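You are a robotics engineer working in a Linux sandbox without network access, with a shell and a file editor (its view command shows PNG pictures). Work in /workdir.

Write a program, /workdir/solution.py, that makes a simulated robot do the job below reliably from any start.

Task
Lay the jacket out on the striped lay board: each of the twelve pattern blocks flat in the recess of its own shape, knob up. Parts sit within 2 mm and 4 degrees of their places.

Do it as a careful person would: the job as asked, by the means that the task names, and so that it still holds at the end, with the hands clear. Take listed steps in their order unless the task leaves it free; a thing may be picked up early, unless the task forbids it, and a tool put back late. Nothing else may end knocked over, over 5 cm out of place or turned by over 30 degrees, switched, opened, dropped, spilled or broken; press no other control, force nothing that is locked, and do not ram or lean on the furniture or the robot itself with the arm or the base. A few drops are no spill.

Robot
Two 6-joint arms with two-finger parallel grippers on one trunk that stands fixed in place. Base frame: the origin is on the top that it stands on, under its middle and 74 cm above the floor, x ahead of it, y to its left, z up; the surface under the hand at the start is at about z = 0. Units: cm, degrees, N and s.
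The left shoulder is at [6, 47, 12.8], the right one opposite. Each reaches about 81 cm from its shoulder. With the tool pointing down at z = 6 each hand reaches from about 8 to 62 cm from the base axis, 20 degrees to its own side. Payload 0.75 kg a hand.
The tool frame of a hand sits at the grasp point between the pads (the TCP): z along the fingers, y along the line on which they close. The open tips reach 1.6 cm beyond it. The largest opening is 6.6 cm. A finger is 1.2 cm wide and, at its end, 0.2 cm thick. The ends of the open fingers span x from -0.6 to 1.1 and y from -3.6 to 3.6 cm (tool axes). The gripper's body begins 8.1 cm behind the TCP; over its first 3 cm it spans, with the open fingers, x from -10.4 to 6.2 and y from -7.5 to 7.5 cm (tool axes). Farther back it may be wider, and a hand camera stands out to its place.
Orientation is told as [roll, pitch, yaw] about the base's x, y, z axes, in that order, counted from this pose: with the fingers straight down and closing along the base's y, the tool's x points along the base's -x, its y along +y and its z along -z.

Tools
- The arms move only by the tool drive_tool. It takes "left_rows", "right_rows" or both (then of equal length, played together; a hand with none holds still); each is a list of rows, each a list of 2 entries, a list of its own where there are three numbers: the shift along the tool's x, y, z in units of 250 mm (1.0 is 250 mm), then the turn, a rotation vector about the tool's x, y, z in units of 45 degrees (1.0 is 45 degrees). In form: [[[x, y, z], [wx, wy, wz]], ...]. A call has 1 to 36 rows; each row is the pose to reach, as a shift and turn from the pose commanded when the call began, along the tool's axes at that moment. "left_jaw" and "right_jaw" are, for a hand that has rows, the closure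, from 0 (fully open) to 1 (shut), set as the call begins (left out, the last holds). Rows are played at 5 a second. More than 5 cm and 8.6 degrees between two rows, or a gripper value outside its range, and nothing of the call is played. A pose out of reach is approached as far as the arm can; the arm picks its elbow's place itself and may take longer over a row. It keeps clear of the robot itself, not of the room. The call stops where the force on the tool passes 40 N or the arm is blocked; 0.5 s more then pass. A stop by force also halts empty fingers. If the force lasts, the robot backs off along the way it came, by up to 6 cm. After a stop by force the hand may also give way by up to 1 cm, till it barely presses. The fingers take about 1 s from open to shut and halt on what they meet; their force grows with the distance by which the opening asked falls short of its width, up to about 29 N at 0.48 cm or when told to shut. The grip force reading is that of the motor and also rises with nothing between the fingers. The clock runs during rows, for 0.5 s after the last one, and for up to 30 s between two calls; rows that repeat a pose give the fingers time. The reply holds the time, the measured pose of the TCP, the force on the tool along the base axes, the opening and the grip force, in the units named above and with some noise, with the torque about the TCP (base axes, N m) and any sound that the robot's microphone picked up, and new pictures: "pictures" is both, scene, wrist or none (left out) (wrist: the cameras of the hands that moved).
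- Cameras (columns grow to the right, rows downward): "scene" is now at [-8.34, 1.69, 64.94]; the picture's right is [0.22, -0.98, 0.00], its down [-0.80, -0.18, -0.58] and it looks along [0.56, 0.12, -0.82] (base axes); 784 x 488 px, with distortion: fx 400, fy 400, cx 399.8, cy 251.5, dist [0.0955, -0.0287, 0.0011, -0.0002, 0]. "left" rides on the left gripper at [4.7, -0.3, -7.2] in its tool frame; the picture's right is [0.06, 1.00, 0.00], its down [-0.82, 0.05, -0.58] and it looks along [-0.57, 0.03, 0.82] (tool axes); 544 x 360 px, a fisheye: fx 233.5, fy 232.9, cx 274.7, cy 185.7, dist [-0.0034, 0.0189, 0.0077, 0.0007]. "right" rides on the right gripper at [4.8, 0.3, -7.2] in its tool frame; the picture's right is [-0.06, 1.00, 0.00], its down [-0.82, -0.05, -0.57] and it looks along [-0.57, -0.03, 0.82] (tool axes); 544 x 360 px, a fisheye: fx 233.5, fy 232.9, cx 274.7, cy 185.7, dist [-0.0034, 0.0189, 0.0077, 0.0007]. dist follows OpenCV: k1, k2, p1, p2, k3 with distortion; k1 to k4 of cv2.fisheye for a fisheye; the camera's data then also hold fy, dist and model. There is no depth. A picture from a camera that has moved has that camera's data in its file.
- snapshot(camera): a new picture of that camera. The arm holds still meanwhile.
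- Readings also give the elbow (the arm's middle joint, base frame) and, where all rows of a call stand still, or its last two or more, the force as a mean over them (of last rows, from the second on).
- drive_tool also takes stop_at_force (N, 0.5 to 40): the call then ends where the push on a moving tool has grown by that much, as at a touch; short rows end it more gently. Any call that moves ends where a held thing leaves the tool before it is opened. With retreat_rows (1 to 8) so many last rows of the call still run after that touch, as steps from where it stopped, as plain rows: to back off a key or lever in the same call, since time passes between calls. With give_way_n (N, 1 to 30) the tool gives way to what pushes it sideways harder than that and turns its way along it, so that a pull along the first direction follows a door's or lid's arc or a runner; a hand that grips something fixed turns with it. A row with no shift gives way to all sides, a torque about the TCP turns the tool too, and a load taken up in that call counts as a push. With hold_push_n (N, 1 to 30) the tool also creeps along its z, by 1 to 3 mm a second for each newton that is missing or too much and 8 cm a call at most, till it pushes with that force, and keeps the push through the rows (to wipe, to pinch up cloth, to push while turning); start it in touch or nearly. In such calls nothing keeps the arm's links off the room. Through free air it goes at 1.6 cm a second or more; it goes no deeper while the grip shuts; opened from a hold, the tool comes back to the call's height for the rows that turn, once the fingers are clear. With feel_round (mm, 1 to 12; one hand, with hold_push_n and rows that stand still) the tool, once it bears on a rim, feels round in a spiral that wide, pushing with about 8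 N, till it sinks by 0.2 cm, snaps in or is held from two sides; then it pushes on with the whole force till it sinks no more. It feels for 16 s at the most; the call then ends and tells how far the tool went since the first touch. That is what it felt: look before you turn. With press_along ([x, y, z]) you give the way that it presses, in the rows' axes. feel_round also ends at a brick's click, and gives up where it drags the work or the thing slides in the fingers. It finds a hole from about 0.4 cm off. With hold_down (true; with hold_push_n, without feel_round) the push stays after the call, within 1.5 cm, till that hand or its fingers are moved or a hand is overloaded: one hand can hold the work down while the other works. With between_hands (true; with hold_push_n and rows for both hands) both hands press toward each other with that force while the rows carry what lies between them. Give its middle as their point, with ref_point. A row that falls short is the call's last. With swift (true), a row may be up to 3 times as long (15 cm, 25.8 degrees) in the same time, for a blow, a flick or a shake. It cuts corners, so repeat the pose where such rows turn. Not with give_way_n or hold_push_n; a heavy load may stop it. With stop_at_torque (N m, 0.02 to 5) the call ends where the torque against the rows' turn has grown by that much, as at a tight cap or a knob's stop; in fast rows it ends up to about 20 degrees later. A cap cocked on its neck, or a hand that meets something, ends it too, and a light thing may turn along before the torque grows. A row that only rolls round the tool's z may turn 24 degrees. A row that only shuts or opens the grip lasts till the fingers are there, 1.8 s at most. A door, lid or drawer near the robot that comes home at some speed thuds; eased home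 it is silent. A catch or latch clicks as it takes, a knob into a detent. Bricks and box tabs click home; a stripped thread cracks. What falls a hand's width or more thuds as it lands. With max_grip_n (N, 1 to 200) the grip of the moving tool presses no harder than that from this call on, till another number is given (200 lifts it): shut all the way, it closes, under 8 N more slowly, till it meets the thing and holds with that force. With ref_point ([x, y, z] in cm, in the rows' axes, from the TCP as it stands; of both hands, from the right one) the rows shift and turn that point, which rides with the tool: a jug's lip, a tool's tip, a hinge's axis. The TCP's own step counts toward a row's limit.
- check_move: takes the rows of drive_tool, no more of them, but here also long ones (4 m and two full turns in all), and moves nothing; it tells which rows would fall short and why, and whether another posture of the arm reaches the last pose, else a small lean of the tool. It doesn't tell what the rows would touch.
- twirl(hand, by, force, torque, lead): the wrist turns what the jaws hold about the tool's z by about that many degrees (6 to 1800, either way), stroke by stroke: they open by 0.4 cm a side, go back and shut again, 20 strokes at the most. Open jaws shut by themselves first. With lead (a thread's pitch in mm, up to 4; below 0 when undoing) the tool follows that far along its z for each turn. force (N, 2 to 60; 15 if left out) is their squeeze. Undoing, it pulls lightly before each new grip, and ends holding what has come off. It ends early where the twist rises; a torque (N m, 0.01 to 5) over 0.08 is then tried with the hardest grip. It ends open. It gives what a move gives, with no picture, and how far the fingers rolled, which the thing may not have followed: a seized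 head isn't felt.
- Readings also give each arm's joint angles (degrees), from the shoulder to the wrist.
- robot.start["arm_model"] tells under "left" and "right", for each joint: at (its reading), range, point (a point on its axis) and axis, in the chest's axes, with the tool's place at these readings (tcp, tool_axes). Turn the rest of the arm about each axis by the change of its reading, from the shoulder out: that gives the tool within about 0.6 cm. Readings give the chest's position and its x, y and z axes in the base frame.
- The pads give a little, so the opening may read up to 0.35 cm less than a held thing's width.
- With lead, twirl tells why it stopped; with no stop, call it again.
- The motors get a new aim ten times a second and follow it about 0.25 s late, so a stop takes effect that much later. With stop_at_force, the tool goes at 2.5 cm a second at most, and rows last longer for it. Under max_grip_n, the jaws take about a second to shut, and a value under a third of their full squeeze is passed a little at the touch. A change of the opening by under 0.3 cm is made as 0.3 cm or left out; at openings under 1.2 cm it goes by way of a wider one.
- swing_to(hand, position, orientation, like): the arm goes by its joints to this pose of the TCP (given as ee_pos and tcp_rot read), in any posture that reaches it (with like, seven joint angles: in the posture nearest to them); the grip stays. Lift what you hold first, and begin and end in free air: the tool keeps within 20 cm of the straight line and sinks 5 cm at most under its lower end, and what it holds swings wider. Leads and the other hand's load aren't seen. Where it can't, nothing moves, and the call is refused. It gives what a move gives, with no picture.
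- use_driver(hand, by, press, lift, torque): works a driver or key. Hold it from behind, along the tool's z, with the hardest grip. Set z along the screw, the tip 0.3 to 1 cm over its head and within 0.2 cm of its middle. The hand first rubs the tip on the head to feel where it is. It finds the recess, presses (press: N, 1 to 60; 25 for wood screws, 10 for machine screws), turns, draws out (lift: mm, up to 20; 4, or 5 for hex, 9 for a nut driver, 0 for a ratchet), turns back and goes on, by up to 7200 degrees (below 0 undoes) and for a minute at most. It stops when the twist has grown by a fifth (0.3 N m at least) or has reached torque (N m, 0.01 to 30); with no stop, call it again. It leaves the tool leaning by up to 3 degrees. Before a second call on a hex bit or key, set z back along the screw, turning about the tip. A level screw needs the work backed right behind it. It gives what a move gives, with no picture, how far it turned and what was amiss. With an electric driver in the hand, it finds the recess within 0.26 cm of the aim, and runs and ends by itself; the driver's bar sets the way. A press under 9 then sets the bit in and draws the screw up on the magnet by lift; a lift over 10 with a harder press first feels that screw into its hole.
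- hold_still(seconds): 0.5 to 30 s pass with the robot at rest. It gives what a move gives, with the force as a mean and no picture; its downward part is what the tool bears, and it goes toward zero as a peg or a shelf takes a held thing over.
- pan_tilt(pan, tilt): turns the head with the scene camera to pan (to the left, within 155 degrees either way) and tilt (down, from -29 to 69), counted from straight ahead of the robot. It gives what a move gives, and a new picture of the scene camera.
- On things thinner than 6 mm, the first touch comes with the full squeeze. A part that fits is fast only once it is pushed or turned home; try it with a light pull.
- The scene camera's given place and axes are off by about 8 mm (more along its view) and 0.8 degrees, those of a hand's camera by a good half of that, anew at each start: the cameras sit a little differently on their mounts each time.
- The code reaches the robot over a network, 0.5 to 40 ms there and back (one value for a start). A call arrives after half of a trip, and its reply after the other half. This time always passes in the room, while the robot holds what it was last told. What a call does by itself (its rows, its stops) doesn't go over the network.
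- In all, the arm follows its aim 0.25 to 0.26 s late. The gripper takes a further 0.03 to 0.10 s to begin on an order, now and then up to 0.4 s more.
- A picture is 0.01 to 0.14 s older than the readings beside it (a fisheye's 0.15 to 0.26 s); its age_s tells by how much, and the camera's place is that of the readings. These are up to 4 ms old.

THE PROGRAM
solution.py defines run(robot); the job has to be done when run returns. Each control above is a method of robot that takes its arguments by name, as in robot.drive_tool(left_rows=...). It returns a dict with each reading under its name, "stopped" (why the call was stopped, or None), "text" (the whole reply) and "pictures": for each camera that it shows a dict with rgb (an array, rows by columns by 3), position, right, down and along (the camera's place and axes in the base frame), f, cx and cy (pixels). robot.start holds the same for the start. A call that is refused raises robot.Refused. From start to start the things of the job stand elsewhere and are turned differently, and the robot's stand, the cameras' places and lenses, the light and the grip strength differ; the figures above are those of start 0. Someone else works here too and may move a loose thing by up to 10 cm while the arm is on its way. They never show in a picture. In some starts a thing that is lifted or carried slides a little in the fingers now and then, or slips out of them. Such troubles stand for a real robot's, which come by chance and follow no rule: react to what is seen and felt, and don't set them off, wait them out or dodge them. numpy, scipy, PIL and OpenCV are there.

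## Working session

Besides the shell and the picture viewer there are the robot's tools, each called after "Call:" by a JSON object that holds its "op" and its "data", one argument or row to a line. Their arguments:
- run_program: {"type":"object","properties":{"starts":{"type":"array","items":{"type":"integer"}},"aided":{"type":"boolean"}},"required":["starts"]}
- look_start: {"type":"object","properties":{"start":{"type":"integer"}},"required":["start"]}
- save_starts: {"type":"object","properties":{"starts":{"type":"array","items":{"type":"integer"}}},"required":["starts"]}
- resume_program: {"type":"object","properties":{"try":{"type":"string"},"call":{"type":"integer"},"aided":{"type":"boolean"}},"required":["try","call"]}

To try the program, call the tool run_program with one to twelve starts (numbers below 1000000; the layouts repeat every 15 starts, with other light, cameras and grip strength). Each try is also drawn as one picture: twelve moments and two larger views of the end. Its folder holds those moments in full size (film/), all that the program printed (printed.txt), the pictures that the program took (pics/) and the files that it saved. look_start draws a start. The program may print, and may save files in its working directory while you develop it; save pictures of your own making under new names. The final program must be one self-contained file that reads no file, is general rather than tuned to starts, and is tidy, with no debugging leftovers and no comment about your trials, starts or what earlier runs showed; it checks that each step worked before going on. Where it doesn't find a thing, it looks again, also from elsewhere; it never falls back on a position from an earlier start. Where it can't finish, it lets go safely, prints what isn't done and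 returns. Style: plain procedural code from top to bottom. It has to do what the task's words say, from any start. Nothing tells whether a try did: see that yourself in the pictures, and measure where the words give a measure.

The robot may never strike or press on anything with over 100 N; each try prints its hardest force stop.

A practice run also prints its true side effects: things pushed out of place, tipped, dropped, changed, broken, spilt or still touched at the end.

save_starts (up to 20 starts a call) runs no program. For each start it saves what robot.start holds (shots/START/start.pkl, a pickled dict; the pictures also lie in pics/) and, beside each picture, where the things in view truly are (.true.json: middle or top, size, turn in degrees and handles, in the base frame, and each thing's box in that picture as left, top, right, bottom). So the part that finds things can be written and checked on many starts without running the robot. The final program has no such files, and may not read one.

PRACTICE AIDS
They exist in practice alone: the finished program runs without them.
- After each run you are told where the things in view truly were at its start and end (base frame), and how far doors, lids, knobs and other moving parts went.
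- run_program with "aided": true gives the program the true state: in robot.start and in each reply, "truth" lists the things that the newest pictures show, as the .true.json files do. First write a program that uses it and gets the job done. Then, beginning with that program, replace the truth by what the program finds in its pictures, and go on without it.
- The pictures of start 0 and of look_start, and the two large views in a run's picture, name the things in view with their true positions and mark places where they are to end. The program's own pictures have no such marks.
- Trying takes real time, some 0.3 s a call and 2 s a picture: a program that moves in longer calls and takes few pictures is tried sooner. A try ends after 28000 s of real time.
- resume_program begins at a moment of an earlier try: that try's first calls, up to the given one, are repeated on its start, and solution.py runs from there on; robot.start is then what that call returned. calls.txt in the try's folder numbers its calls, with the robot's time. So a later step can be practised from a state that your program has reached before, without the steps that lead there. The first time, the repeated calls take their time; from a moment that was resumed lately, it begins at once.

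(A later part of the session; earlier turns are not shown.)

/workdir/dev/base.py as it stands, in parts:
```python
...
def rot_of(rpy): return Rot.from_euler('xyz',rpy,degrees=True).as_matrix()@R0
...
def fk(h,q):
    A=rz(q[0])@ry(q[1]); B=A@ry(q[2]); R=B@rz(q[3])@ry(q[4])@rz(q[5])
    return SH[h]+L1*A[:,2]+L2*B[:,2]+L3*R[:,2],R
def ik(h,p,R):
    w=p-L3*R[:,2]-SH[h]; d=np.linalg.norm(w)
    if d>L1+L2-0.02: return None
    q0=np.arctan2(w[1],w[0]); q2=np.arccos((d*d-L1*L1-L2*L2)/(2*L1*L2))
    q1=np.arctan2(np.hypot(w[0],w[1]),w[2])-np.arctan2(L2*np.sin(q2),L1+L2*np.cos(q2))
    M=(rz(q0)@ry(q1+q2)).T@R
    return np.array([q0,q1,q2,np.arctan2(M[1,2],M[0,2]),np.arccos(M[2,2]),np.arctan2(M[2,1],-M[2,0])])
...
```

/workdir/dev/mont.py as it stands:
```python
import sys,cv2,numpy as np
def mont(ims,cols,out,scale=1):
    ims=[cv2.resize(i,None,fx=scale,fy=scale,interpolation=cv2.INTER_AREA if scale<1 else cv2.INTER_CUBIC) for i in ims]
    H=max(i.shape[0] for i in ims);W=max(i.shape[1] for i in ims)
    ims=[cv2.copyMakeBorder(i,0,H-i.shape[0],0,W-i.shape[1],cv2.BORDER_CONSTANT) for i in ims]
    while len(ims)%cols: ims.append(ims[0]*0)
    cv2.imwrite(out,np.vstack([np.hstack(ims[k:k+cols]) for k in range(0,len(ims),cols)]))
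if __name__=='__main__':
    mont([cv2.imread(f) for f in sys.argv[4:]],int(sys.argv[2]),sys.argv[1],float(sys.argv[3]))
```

```bash
cd /workdir; head -6 runs/005_start13/printed.txt; python3 dev/mont.py v/a.png 2 0.85 $(ls runs/005_start13/pics/*scene.png | sed -n '2,7p'); cat > dev/fric.py <<'EOF'
import sys,json,warnings; sys.path.insert(0,'/workdir/dev'); warnings.simplefilter('ignore')
from base import *
np.set_printoptions(precision=2,suppress=True,linewidth=220)
for run in ('005_start13','005_start4','005_start7'):
    L=pickle.load(open(f'/workdir/runs/{run}/log.pkl','rb'))
    for h in ('left','right'):
        D=[d for d in L if d['tag']=='fric'+h]; print(run,h)
        for k in range(0,len(D),4):
            E=[];
            for d in D[k:k+4]:
                qc=ik(h,*d['cmd'][h]); q=ik(h,np.array(d[h+'_ee_pos']),rot_of(d[h+'_tcp_rot'])); E.append(np.degrees(q-qc))
            E=np.array(E); a,b=E[:2].mean(0),E[2:].mean(0)
            if run=='005_start13' and h=='left' or k in (8,): print('  q',np.degrees(qc)[[1,2,4]].round(),'centre',(a+b)/2,'half',np.abs(a-b)/2)
EOF
python3 dev/fric.py
```

```text
pole 0 0 3 ["row 11: the arm would meet the robot's body", ' short by 1.2 cm and 0.0 degrees']
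pole 0 0 10 ["row 12: the arm would meet the robot's body", ' short by 0.5 cm and 0.0 degrees']
pole 0 20 3 ["row 16: the arm would meet the robot's body", ' short by 1.3 cm and 0.0 degrees']
base 0 0 3 ["row 13: the arm would meet the robot's body", ' short by 0.7 cm and 0.0 degrees']
base 0 0 10 ["row 15: the arm would meet the robot's body", ' short by 1.0 cm and 0.0 degrees']
base 0 -15 3 ["row 15: the arm would meet the robot's body", ' short by 1.2 cm and 0.0 degrees']
005_start13 left
  q [-11. 122.  69.] centre [-0.07  0.16  0.6   0.03  0.02 -0.12] half [0.21 0.5  0.51 0.07 0.28 0.13]
  q [13. 98. 69.] centre [-0.04  0.65  0.57 -0.04  0.   -0.11] half [0.28 0.45 0.39 0.19 0.22 0.2 ]
  q [33. 69. 78.] centre [-0.08  0.91  0.84 -0.02 -0.18 -0.17] half [0.25 0.72 0.39 0.09 0.13 0.29]
  q [55. 32. 93.] centre [ 0.05  1.26  0.76  0.03 -0.12  0.05] half [0.08 0.64 0.08 0.08 0.38 0.39]
  q [53. 38. 67.] centre [-0.02  1.33  0.77 -0.15  0.08 -0.11] half [0.05 0.87 0.49 0.1  0.02 0.14]
  q [63. 31. 34.] centre [-0.03  1.53  0.69 -0.04  0.22 -0.05] half [0.05 0.94 0.44 0.13 0.19 0.22]
005_start13 right
  q [33. 69. 78.] centre [-0.08  1.19  0.3  -0.06  0.21  0.04] half [0.13 0.66 0.42 0.19 0.21 0.35]
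005_start4 left
  q [33. 69. 78.] centre [ 0.03  0.96  0.67 -0.08 -0.06  0.05] half [0.16 0.66 0.45 0.15 0.06 0.14]
005_start4 right
  q [33. 69. 78.] centre [ 0.03  1.07  0.59 -0.17 -0.06  0.03] half [0.39 0.64 0.43 0.09 0.09 0.45]
005_start7 left
  q [33. 69. 78.] centre [-0.04  0.87  0.95 -0.01 -0.15 -0.06] half [0.22 0.66 0.47 0.19 0.19 0.31]
005_start7 right
  q [33. 69. 78.] centre [-0.09  0.72  0.92  0.04 -0.09 -0.07] half [0.26 0.52 0.31 0.09 0.13 0.32]
```

View /workdir/v/a.png

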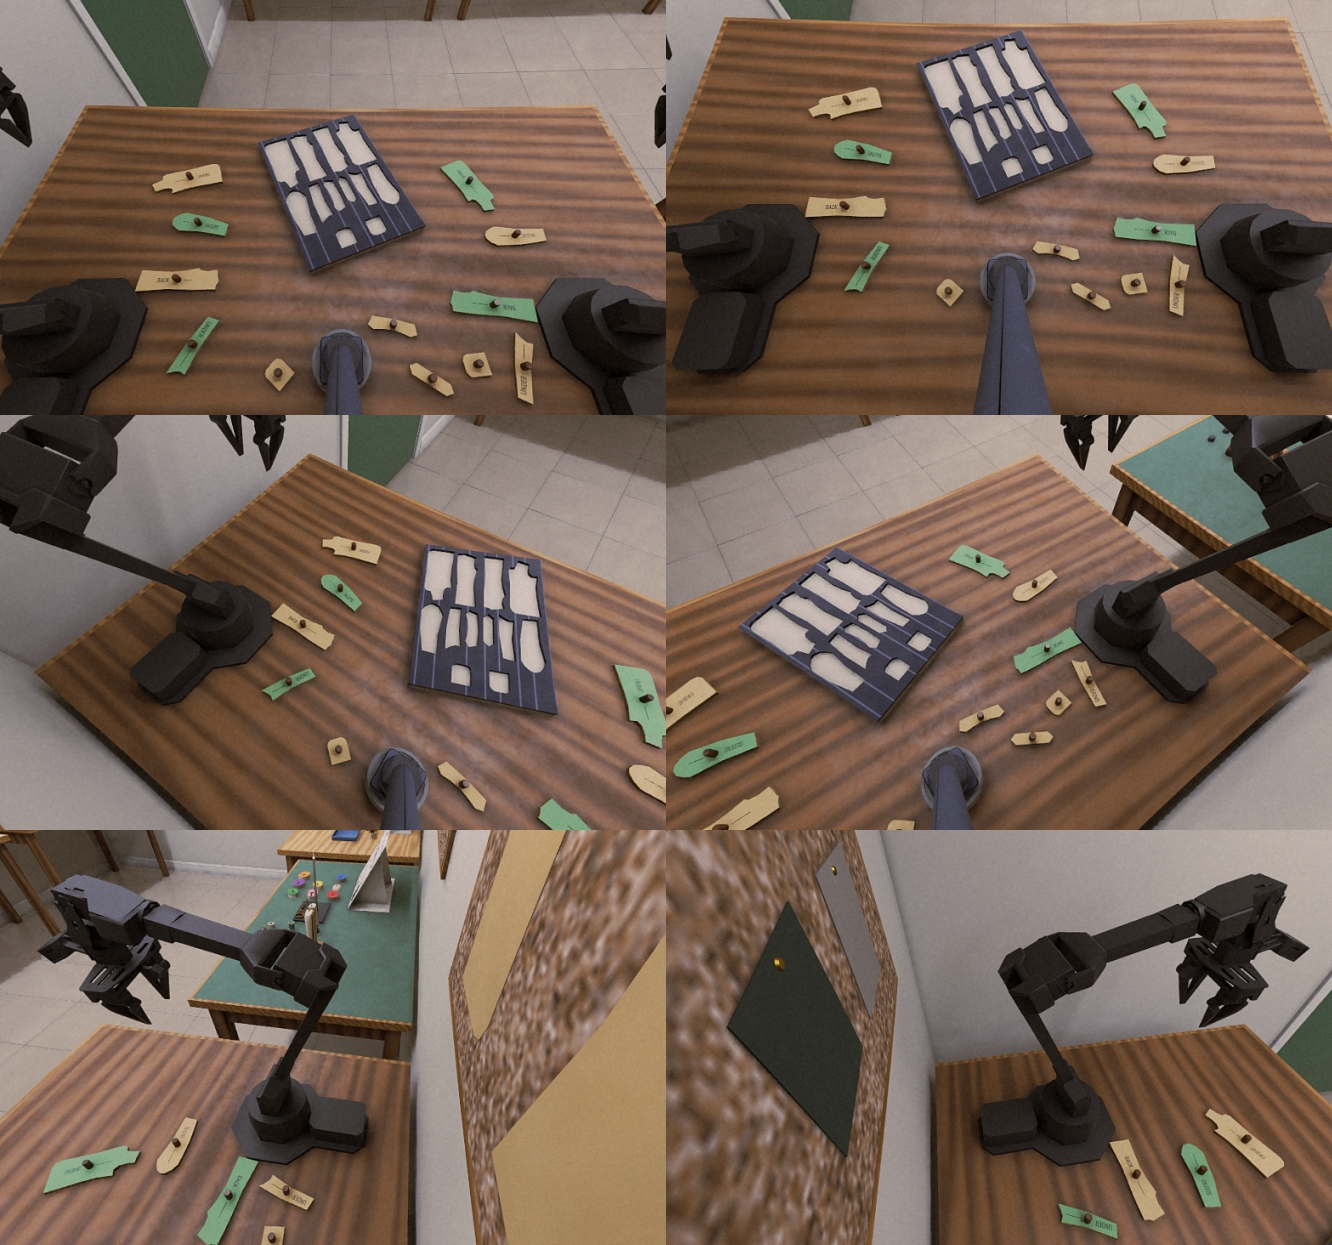

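```bash
cd /workdir; cat > dev/fkfit.py <<'EOF'
import sys,json,warnings; sys.path.insert(0,'/workdir/dev'); warnings.simplefilter('ignore')
import base
from base import *
from scipy.optimize import least_squares
np.set_printoptions(precision=3,suppress=True,linewidth=220)
D=[];E=[]
for run in ('005_start13','005_start4','004_start0'):
    for d in pickle.load(open(f'/workdir/runs/{run}/log.pkl','rb')):
        for h,s in (('left',-1),('right',1)):
            if h+'_ee_pos' in d and (h in d['tag']):
                j=np.array(d[h+'_joint angles']); q=np.radians([s*j[0],j[1]+11.31,j[3]-11.31,s*j[4],j[5],s*j[6]]); D.append((h,q,np.array(d[h+'_ee_pos']),rot_of(d[h+'_tcp_rot'])))
                if d['tag'].startswith('fric'): E.append(np.r_[q,np.degrees(q-ik(h,*d['cmd'][h]))])
def f(x):
    base.L1,base.L2,base.L3=x[:3]; r=[]
    for h,q,p,R in D:
        pp,RR=fk(h,q+np.radians([0,x[3],-x[3],0,0,0])); r.append(np.r_[pp+[0,0,x[4]]-p,Rot.from_matrix(RR@R.T).as_rotvec(degrees=True)])
    return np.array(r)
s=least_squares(lambda x:f(x).ravel(),[30.594,30,19.97,0,0]); print(s.x,f(s.x).std(0),f(s.x).mean(0),len(D))
E=np.array(E); q=E[:,:6]; A=np.c_[np.sin(q[:,1]),np.sin(q[:,1]+q[:,2]),np.sin(q[:,1]+q[:,2]+q[:,4])]
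for j in (1,2,4): print(j,np.linalg.lstsq(A,E[:,6+j],rcond=None)[0])
SHP,REC,DEPTH=pickle.load(open('/workdir/dev/pm.pkl','rb'))
def offset(p,c):
    t=np.roll(p,-1,0)-p; t/=np.linalg.norm(t,axis=1,keepdims=True); n=np.c_[t[:,1],-t[:,0]]; m=np.roll(n,1,0)
    return p+c*(n+m)/(1+np.sum(n*m,1))[:,None]
def centroid(p):
    q=np.roll(p,-1,0); c=p[:,0]*q[:,1]-p[:,1]*q[:,0]; return ((p+q)*c[:,None]).sum(0)/3/c.sum()
cen={}
for k,p in SHP.items():
    b=offset(p,-0.067); cen[k]=centroid(b); print('"%s": '%k,[tuple(x) for x in np.round(b-cen[k],2).tolist()],',  # bbox centre',((b.max(0)+b.min(0))/2-cen[k]).round(2))
for k,m,c in REC: print(k,m,(c+cen[k]*[m,1]).round(3))
EOF
python3 dev/fkfit.py
```

```text
[30.586 30.006 19.974 -0.09  -0.   ] [0.022 0.026 0.032 0.053 0.053 0.069] [ 0.001 -0.     0.     0.001  0.021 -0.002] 196
1 [ 0.959  0.704 -0.205]
2 [0.103 0.38  0.698]
4 [-0.134  0.16   0.023]
"forepart":  [(-6.86, -1.77), (-6.46, -2.57), (-5.48, -2.97), (0.65, -2.77), (5.3, -2.98), (6.13, -2.48), (6.25, -1.49), (7.33, -1.09), (8.64, -0.79), (7.94, 1.62), (6.52, 1.33), (5.13, 1.43), (4.35, 2.01), (4.44, 3.22), (1.62, 2.82), (-0.83, 2.82), (-6.86, 3.22)] ,  # bbox centre [0.89 0.12]
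"backpart":  [(-7.89, -0.52), (-7.6, -1.12), (-7.48, -2.12), (-3.36, -2.12), (1.61, -1.83), (7.6, -2.11), (7.6, 2.28), (1.59, 1.79), (-0.88, 1.99), (-3.38, 2.48), (-4.0, 1.99), (-5.38, 1.79), (-7.09, 2.08)] ,  # bbox centre [-0.14  0.18]
"sleeve":  [(-4.48, 2.02), (-5.58, 1.33), (-6.09, 0.32), (-5.99, -0.49), (-5.19, -1.5), (-3.98, -2.18), (0.98, -2.09), (6.2, -1.29), (6.5, 1.62), (1.0, 1.72), (-3.49, 2.41)] ,  # bbox centre [0.21 0.12]
"undersleeve":  [(-5.06, -0.85), (0.21, -1.44), (5.53, -1.43), (4.85, -0.57), (4.34, 0.46), (4.44, 1.56), (-0.07, 1.16), (-5.27, 1.46)] ,  # bbox centre [0.13 0.06]
"collar":  [(-4.59, -0.77), (-3.41, -1.37), (-1.46, -0.98), (0.04, -0.85), (1.41, -0.96), (3.44, -1.36), (4.6, -0.77), (4.0, 1.03), (0.0, 1.23), (-4.0, 1.03)] ,  # bbox centre [ 0.   -0.07]
"belt":  [(-3.99, -0.01), (-3.1, -1.01), (3.09, -1.0), (4.0, -0.01), (3.1, 1.0), (-3.1, 1.0)] ,  # bbox centre [ 0. -0.]
"pocket":  [(-2.04, -1.8), (1.35, -1.79), (1.86, -1.51), (2.17, -1.0), (2.17, 0.99), (1.87, 1.49), (1.34, 1.8), (-2.04, 1.8)] ,  # bbox centre [ 0.06 -0.  ]
forepart 1 [-10.871  -9.508]
backpart 1 [-9.836 -3.291]
sleeve 1 [  4.79  -10.298]
undersleeve 1 [ 4.058 -5.459]
collar 1 [ 3.591 -1.542]
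belt 1 [3.19  1.673]
pocket 1 [14.713  3.572]
forepart -1 [-9.092  9.223]
backpart -1 [-10.126   2.882]
sleeve -1 [ 5.198 10.03 ]
undersleeve -1 [4.328 5.307]
pocket -1 [14.835 -3.602]
```

```bash
cd /workdir && ls -la . dev runs && cat dev/base.py && cat dev/vis.py
```

```text
.:
total 40
drwxr-xr-x  8 agent agent 4096 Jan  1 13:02 .
drwxr-xr-x 22 root  root  4096 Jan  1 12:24 ..
drwxr-xr-x  2 agent agent 4096 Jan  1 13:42 dev
drwxr-xr-x  2 agent agent 4096 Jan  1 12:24 pics
drwxr-xr-x  8 agent agent 4096 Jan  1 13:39 runs
drwxr-xr-x 17 agent agent 4096 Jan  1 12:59 shots
-rw-r--r--  1 agent agent 4843 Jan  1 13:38 solution.py
drwxr-xr-x  3 agent agent 4096 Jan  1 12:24 start0
drwxr-xr-x  2 agent agent 4096 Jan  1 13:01 v

dev:
total 136376
drwxr-xr-x 2 agent agent     4096 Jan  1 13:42 .
drwxr-xr-x 8 agent agent     4096 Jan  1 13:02 ..
-rw-r--r-- 1 agent agent     3077 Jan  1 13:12 base.py
-rw-r--r-- 1 agent agent 40131705 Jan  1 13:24 bm.pkl
-rw-r--r-- 1 agent agent     4499 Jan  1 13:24 bmodel.py
-rw-r--r-- 1 agent agent     1844 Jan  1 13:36 cal.py
-rw-r--r-- 1 agent agent     1853 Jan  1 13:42 fkfit.py
-rw-r--r-- 1 agent agent     2044 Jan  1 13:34 fm.pkl
-rw-r--r-- 1 agent agent     3471 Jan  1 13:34 fmodel.py
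-rw-r--r-- 1 agent agent      793 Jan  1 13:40 fric.py
-rw-r--r-- 1 agent agent 99328294 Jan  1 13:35 km.pkl
-rw-r--r-- 1 agent agent     3431 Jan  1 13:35 kmodel.py
-rw-r--r-- 1 agent agent     2164 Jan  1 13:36 knob.py
-rw-r--r-- 1 agent agent      599 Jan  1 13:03 mont.py
-rw-r--r-- 1 agent agent     2286 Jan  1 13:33 pm.pkl
-rw-r--r-- 1 agent agent     5032 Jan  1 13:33 pmodel.py
-rw-r--r-- 1 agent agent   100691 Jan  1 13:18 polys0.pkl
-rw-r--r-- 1 agent agent      989 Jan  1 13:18 t1.py
-rw-r--r-- 1 agent agent      758 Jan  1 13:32 t2.py
-rw-r--r-- 1 agent agent      817 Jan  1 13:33 t3.py
-rw-r--r-- 1 agent agent     3748 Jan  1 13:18 vis.py

runs:
total 32
drwxr-xr-x 8 agent agent 4096 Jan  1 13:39 .
drwxr-xr-x 8 agent agent 4096 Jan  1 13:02 ..
drwxr-xr-x 3 agent agent 4096 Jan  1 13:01 002_start13
drwxr-xr-x 4 agent agent 4096 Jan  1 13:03 003_start0
drwxr-xr-x 4 agent agent 4096 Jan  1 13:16 004_start0
drwxr-xr-x 4 agent agent 4096 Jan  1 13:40 005_start13
drwxr-xr-x 4 agent agent 4096 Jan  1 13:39 005_start4
drwxr-xr-x 4 agent agent 4096 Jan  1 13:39 005_start7
import pickle, time
import numpy as np
from scipy.spatial.transform import Rotation as Rot
R0=np.diag([-1.,1,-1])
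def rot_of(rpy): return Rot.from_euler('xyz',rpy,degrees=True).as_matrix()@R0
def rpy_of(R): return Rot.from_matrix(R@R0).as_euler('xyz',degrees=True)
CMD={}
LOG=[]
def rec(tag,r):
    d=dict(r); d['tag']=tag; d['cmd']={h:(p.copy(),R.copy()) for h,(p,R) in CMD.items()}
    LOG.append(d); return r
def save(): pickle.dump(LOG,open('log.pkl','wb'))
def swing(robot,h,p,rpy):
    r=robot.swing_to(hand=h,position=[float(x) for x in p],orientation=[float(x) for x in rpy])
    CMD[h]=(np.array(p,float),rot_of(rpy)); return rec('swing',r)
def go(robot,h,p,R,jaw=None,pic=False,step=3.,ang=8.,hold=1,tag='go',**kw):
    p0,Ra=CMD[h]; p=np.array(p,float)
    dp=Ra.T@(p-p0); dw=Rot.from_matrix(Ra.T@R).as_rotvec(degrees=True)
    n=int(max(1,np.ceil(np.linalg.norm(dp)/step),np.ceil(np.linalg.norm(dw)/ang)))
    rows=[[list(dp*k/n/25),list(dw*k/n/45)] for k in list(range(1,n+1))+[n]*hold]
    a={h+'_rows':rows}
    if jaw is not None: a[h+'_jaw']=jaw
    if pic: a['pictures']='wrist'
    r=robot.drive_tool(**a,**kw); CMD[h]=(p,R); return rec(tag,r)
def show(h,r):
    p,R=CMD[h]
    print('t%.1f'%r['clock'],h,'cmd',np.round(p,2),np.round(rpy_of(R),1),'err',np.round(np.array(r[h+'_ee_pos'])-p,2),np.round(Rot.from_matrix(rot_of(r[h+'_tcp_rot'])@R.T).as_rotvec(degrees=True),1),'F',r[h+'_ft_force'],'w',r[h+'_grip_width'],r[h+'_grasp_force'],r['stopped'])
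SH={'left':np.array([6,47,12.8]),'right':np.array([6,-47,12.8])}
L1,L2,L3=30.594,30.0,19.97
def rx(a): return Rot.from_rotvec([a,0,0]).as_matrix()
def ry(a): return Rot.from_rotvec([0,a,0]).as_matrix()
def rz(a): return Rot.from_rotvec([0,0,a]).as_matrix()
def fk(h,q):
    A=rz(q[0])@ry(q[1]); B=A@ry(q[2]); R=B@rz(q[3])@ry(q[4])@rz(q[5])
    return SH[h]+L1*A[:,2]+L2*B[:,2]+L3*R[:,2],R
def ik(h,p,R):
    w=p-L3*R[:,2]-SH[h]; d=np.linalg.norm(w)
    if d>L1+L2-0.02: return None
    q0=np.arctan2(w[1],w[0]); q2=np.arccos((d*d-L1*L1-L2*L2)/(2*L1*L2))
    q1=np.arctan2(np.hypot(w[0],w[1]),w[2])-np.arctan2(L2*np.sin(q2),L1+L2*np.cos(q2))
    M=(rz(q0)@ry(q1+q2)).T@R
    return np.array([q0,q1,q2,np.arctan2(M[1,2],M[0,2]),np.arccos(M[2,2]),np.arctan2(M[2,1],-M[2,0])])
def lean(h,p,tilt,spin):
    hd=np.arctan2(p[1]-SH[h][1],p[0]-SH[h][0])
    return rz(hd)@ry(np.pi-np.radians(tilt))@rz(np.radians(spin))
def goq(robot,h,p,R,jaw=None,pic=False,hold=2,tag='go',**kw):
    p0,Ra=CMD[h]; p=np.array(p,float)
    qa,qb=ik(h,p0,Ra),ik(h,p,R)
    if qb is None: print('unreachable',p); return None
    n=int(max(1,np.ceil(np.linalg.norm(p-p0)/3),np.ceil(np.degrees(np.abs(qb-qa).max())/6)))
    P=[fk(h,qa+(qb-qa)*k/n) for k in range(1,n+1)]; P+=[P[-1]]*hold
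    while P:
        part,P=P[:36],P[36:]; p0,Ra=CMD[h]
        a={h+'_rows':[[list(Ra.T@(pp-p0)/25),list(Rot.from_matrix(Ra.T@RR).as_rotvec(degrees=True)/45)] for pp,RR in part]}
        if jaw is not None: a[h+'_jaw']=jaw
        if pic and not P: a['pictures']='wrist'
        r=robot.drive_tool(**a,**kw); CMD[h]=part[-1]
    return rec(tag,r)
import cv2, numpy as np
from scipy.spatial.transform import Rotation as Rot
def pose(R,t):
    T=np.eye(4); T[:3,:3]=R; T[:3,3]=t; return T
def flat(x,y,z,yaw): return pose(Rot.from_euler('z',yaw,degrees=True).as_matrix(),[x,y,z])
def app(T,P): return P@T[:3,:3].T+T[:3,3]
inv=np.linalg.inv
def cam(pic): return pose(np.array([pic['right'],pic['down'],pic['along']]).T,pic['position'])
def project(pic,P):
    k=pic['dist']; x,y,z=P[...,0],P[...,1],P[...,2]
    if pic['model']=='fisheye':
        r=np.hypot(x,y)+1e-9; a=np.arctan2(r,z); a2=a*a
        s=a*(1+a2*(k[0]+a2*(k[1]+a2*(k[2]+a2*k[3]))))/r; u,v=x*s,y*s
    else:
        z=np.maximum(z,1e-3); x,y=x/z,y/z; r2=x*x+y*y; s=1+r2*(k[0]+r2*(k[1]+r2*k[4]))
        u=x*s+2*k[2]*x*y+k[3]*(r2+2*x*x); v=y*s+k[2]*(r2+2*y*y)+2*k[3]*x*y
        u=np.where(r2>3,1e3,u)
    return np.stack([u*pic['f']+pic['cx'],v*pic['fy']+pic['cy']],-1)
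def rays(pic,uv):
    K=np.array([[pic['f'],0,pic['cx']],[0,pic['fy'],pic['cy']],[0,0,1.]]); uv=np.asarray(uv,float).reshape(-1,1,2)
    if pic['model']=='fisheye': n=cv2.fisheye.undistortPoints(uv,K,np.array(pic['dist'],float))
    else: n=cv2.undistortPoints(uv,K,np.array(pic['dist'],float))
    d=np.c_[n.reshape(-1,2),np.ones(len(n))]; return d/np.linalg.norm(d,axis=1,keepdims=True)
def sample(img,uv):
    uv=uv.astype(np.float32)
    return cv2.remap(img,uv[...,0],uv[...,1],cv2.INTER_LINEAR,borderMode=cv2.BORDER_CONSTANT)
def ortho(pic,T,xr,yr,z,res,img=None):
    X,Y=np.meshgrid(np.arange(xr[0],xr[1],res),np.arange(yr[1],yr[0],-res))
    uv=project(pic,app(T,np.stack([X,Y,X*0+z],-1)))
    return sample(pic['rgb'] if img is None else img,uv)
def resample(poly,step):
    P=np.vstack([poly,poly[:1]]); s=np.r_[0,np.cumsum(np.linalg.norm(np.diff(P,axis=0),axis=1))]
    t=np.linspace(0,s[-1],int(s[-1]/step),endpoint=False)
    return np.c_[np.interp(t,s,P[:,0]),np.interp(t,s,P[:,1])]
def ccw(p):
    return p if np.sum(p[:,0]*np.roll(p[:,1],-1)-p[:,1]*np.roll(p[:,0],-1))>0 else p[::-1]
def normals(p,k=1):
    t=np.roll(p,-k,0)-np.roll(p,k,0); t/=np.linalg.norm(t,axis=1,keepdims=True); return np.c_[t[:,1],-t[:,0]]
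def img_normals(pic,T,P,N):
    uv=project(pic,app(T,P)); tang=np.c_[-N[:,1],N[:,0],0*N[:,0]]
    t=project(pic,app(T,P+0.01*tang))-uv; t/=np.linalg.norm(t,axis=1,keepdims=True)+1e-12
    n=np.c_[-t[:,1],t[:,0]]
    return uv,n
def find_edges(F,ok,uv,n,reach,thr):
    s=np.arange(-reach-2,reach+2.01,0.5)
    G=uv[:,None]+s[None,:,None]*n[:,None]
    prof=sample(F,G); good=sample(ok,G)>0.99
    d=(prof[:,:-4]-prof[:,4:])*(good[:,:-4]&good[:,4:]&np.roll(good,3,1)[:,:-4]&np.roll(good,-3,1)[:,4:]); s=s[2:-2]
    w=d*(1-0.5*(s/(reach+1))**2)
    k=np.clip(w.argmax(1),1,len(s)-2); i=np.arange(len(k))
    a,b,c=d[i,k-1],d[i,k],d[i,k+1]
    off=s[k]+0.5*np.clip(0.5*(a-c)/np.minimum(a-2*b+c,-1e-6),-1,1)
    return off,(b>thr)&(a>0)&(c>0)&(np.abs(off)<reach+.5)&good[:,len(good[0])//2]
def twist(v): return pose(Rot.from_rotvec(v[3:]).as_matrix(),v[:3])
def solve(pic,T,P,target,n,sig,T0=None,prior=None):
    # updates in the camera frame
    for it in range(3):
        Pc=app(T,P); uv=project(pic,Pc); r=np.sum((target-uv)*n,1)
        g=np.stack([np.sum((project(pic,Pc+1e-4*e)-uv)*n,1)/1e-4 for e in np.eye(3)],1)
        J=np.c_[g,np.cross(Pc,g)]; w=1/(1+(r/sig)**2)/sig**2
        H=J.T@(J*w[:,None]); b=J.T@(r*w)
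        if prior is not None:
            D=T@inv(T0); e=np.r_[D[:3,3],Rot.from_matrix(D[:3,:3]).as_rotvec()]
            H=H+np.diag(prior); b=b-prior*e
        T=twist(np.linalg.solve(H+1e-6*np.eye(6),b))@T
    return T,r
def usable(pic,gray):
    H,W=gray.shape; Y,X=np.mgrid[:H,:W]
    ok=np.ones((H,W),np.float32)
    if pic['model']=='fisheye': ok[np.hypot(X-pic['cx'],Y-pic['cy'])>262]=0
    return ok
```

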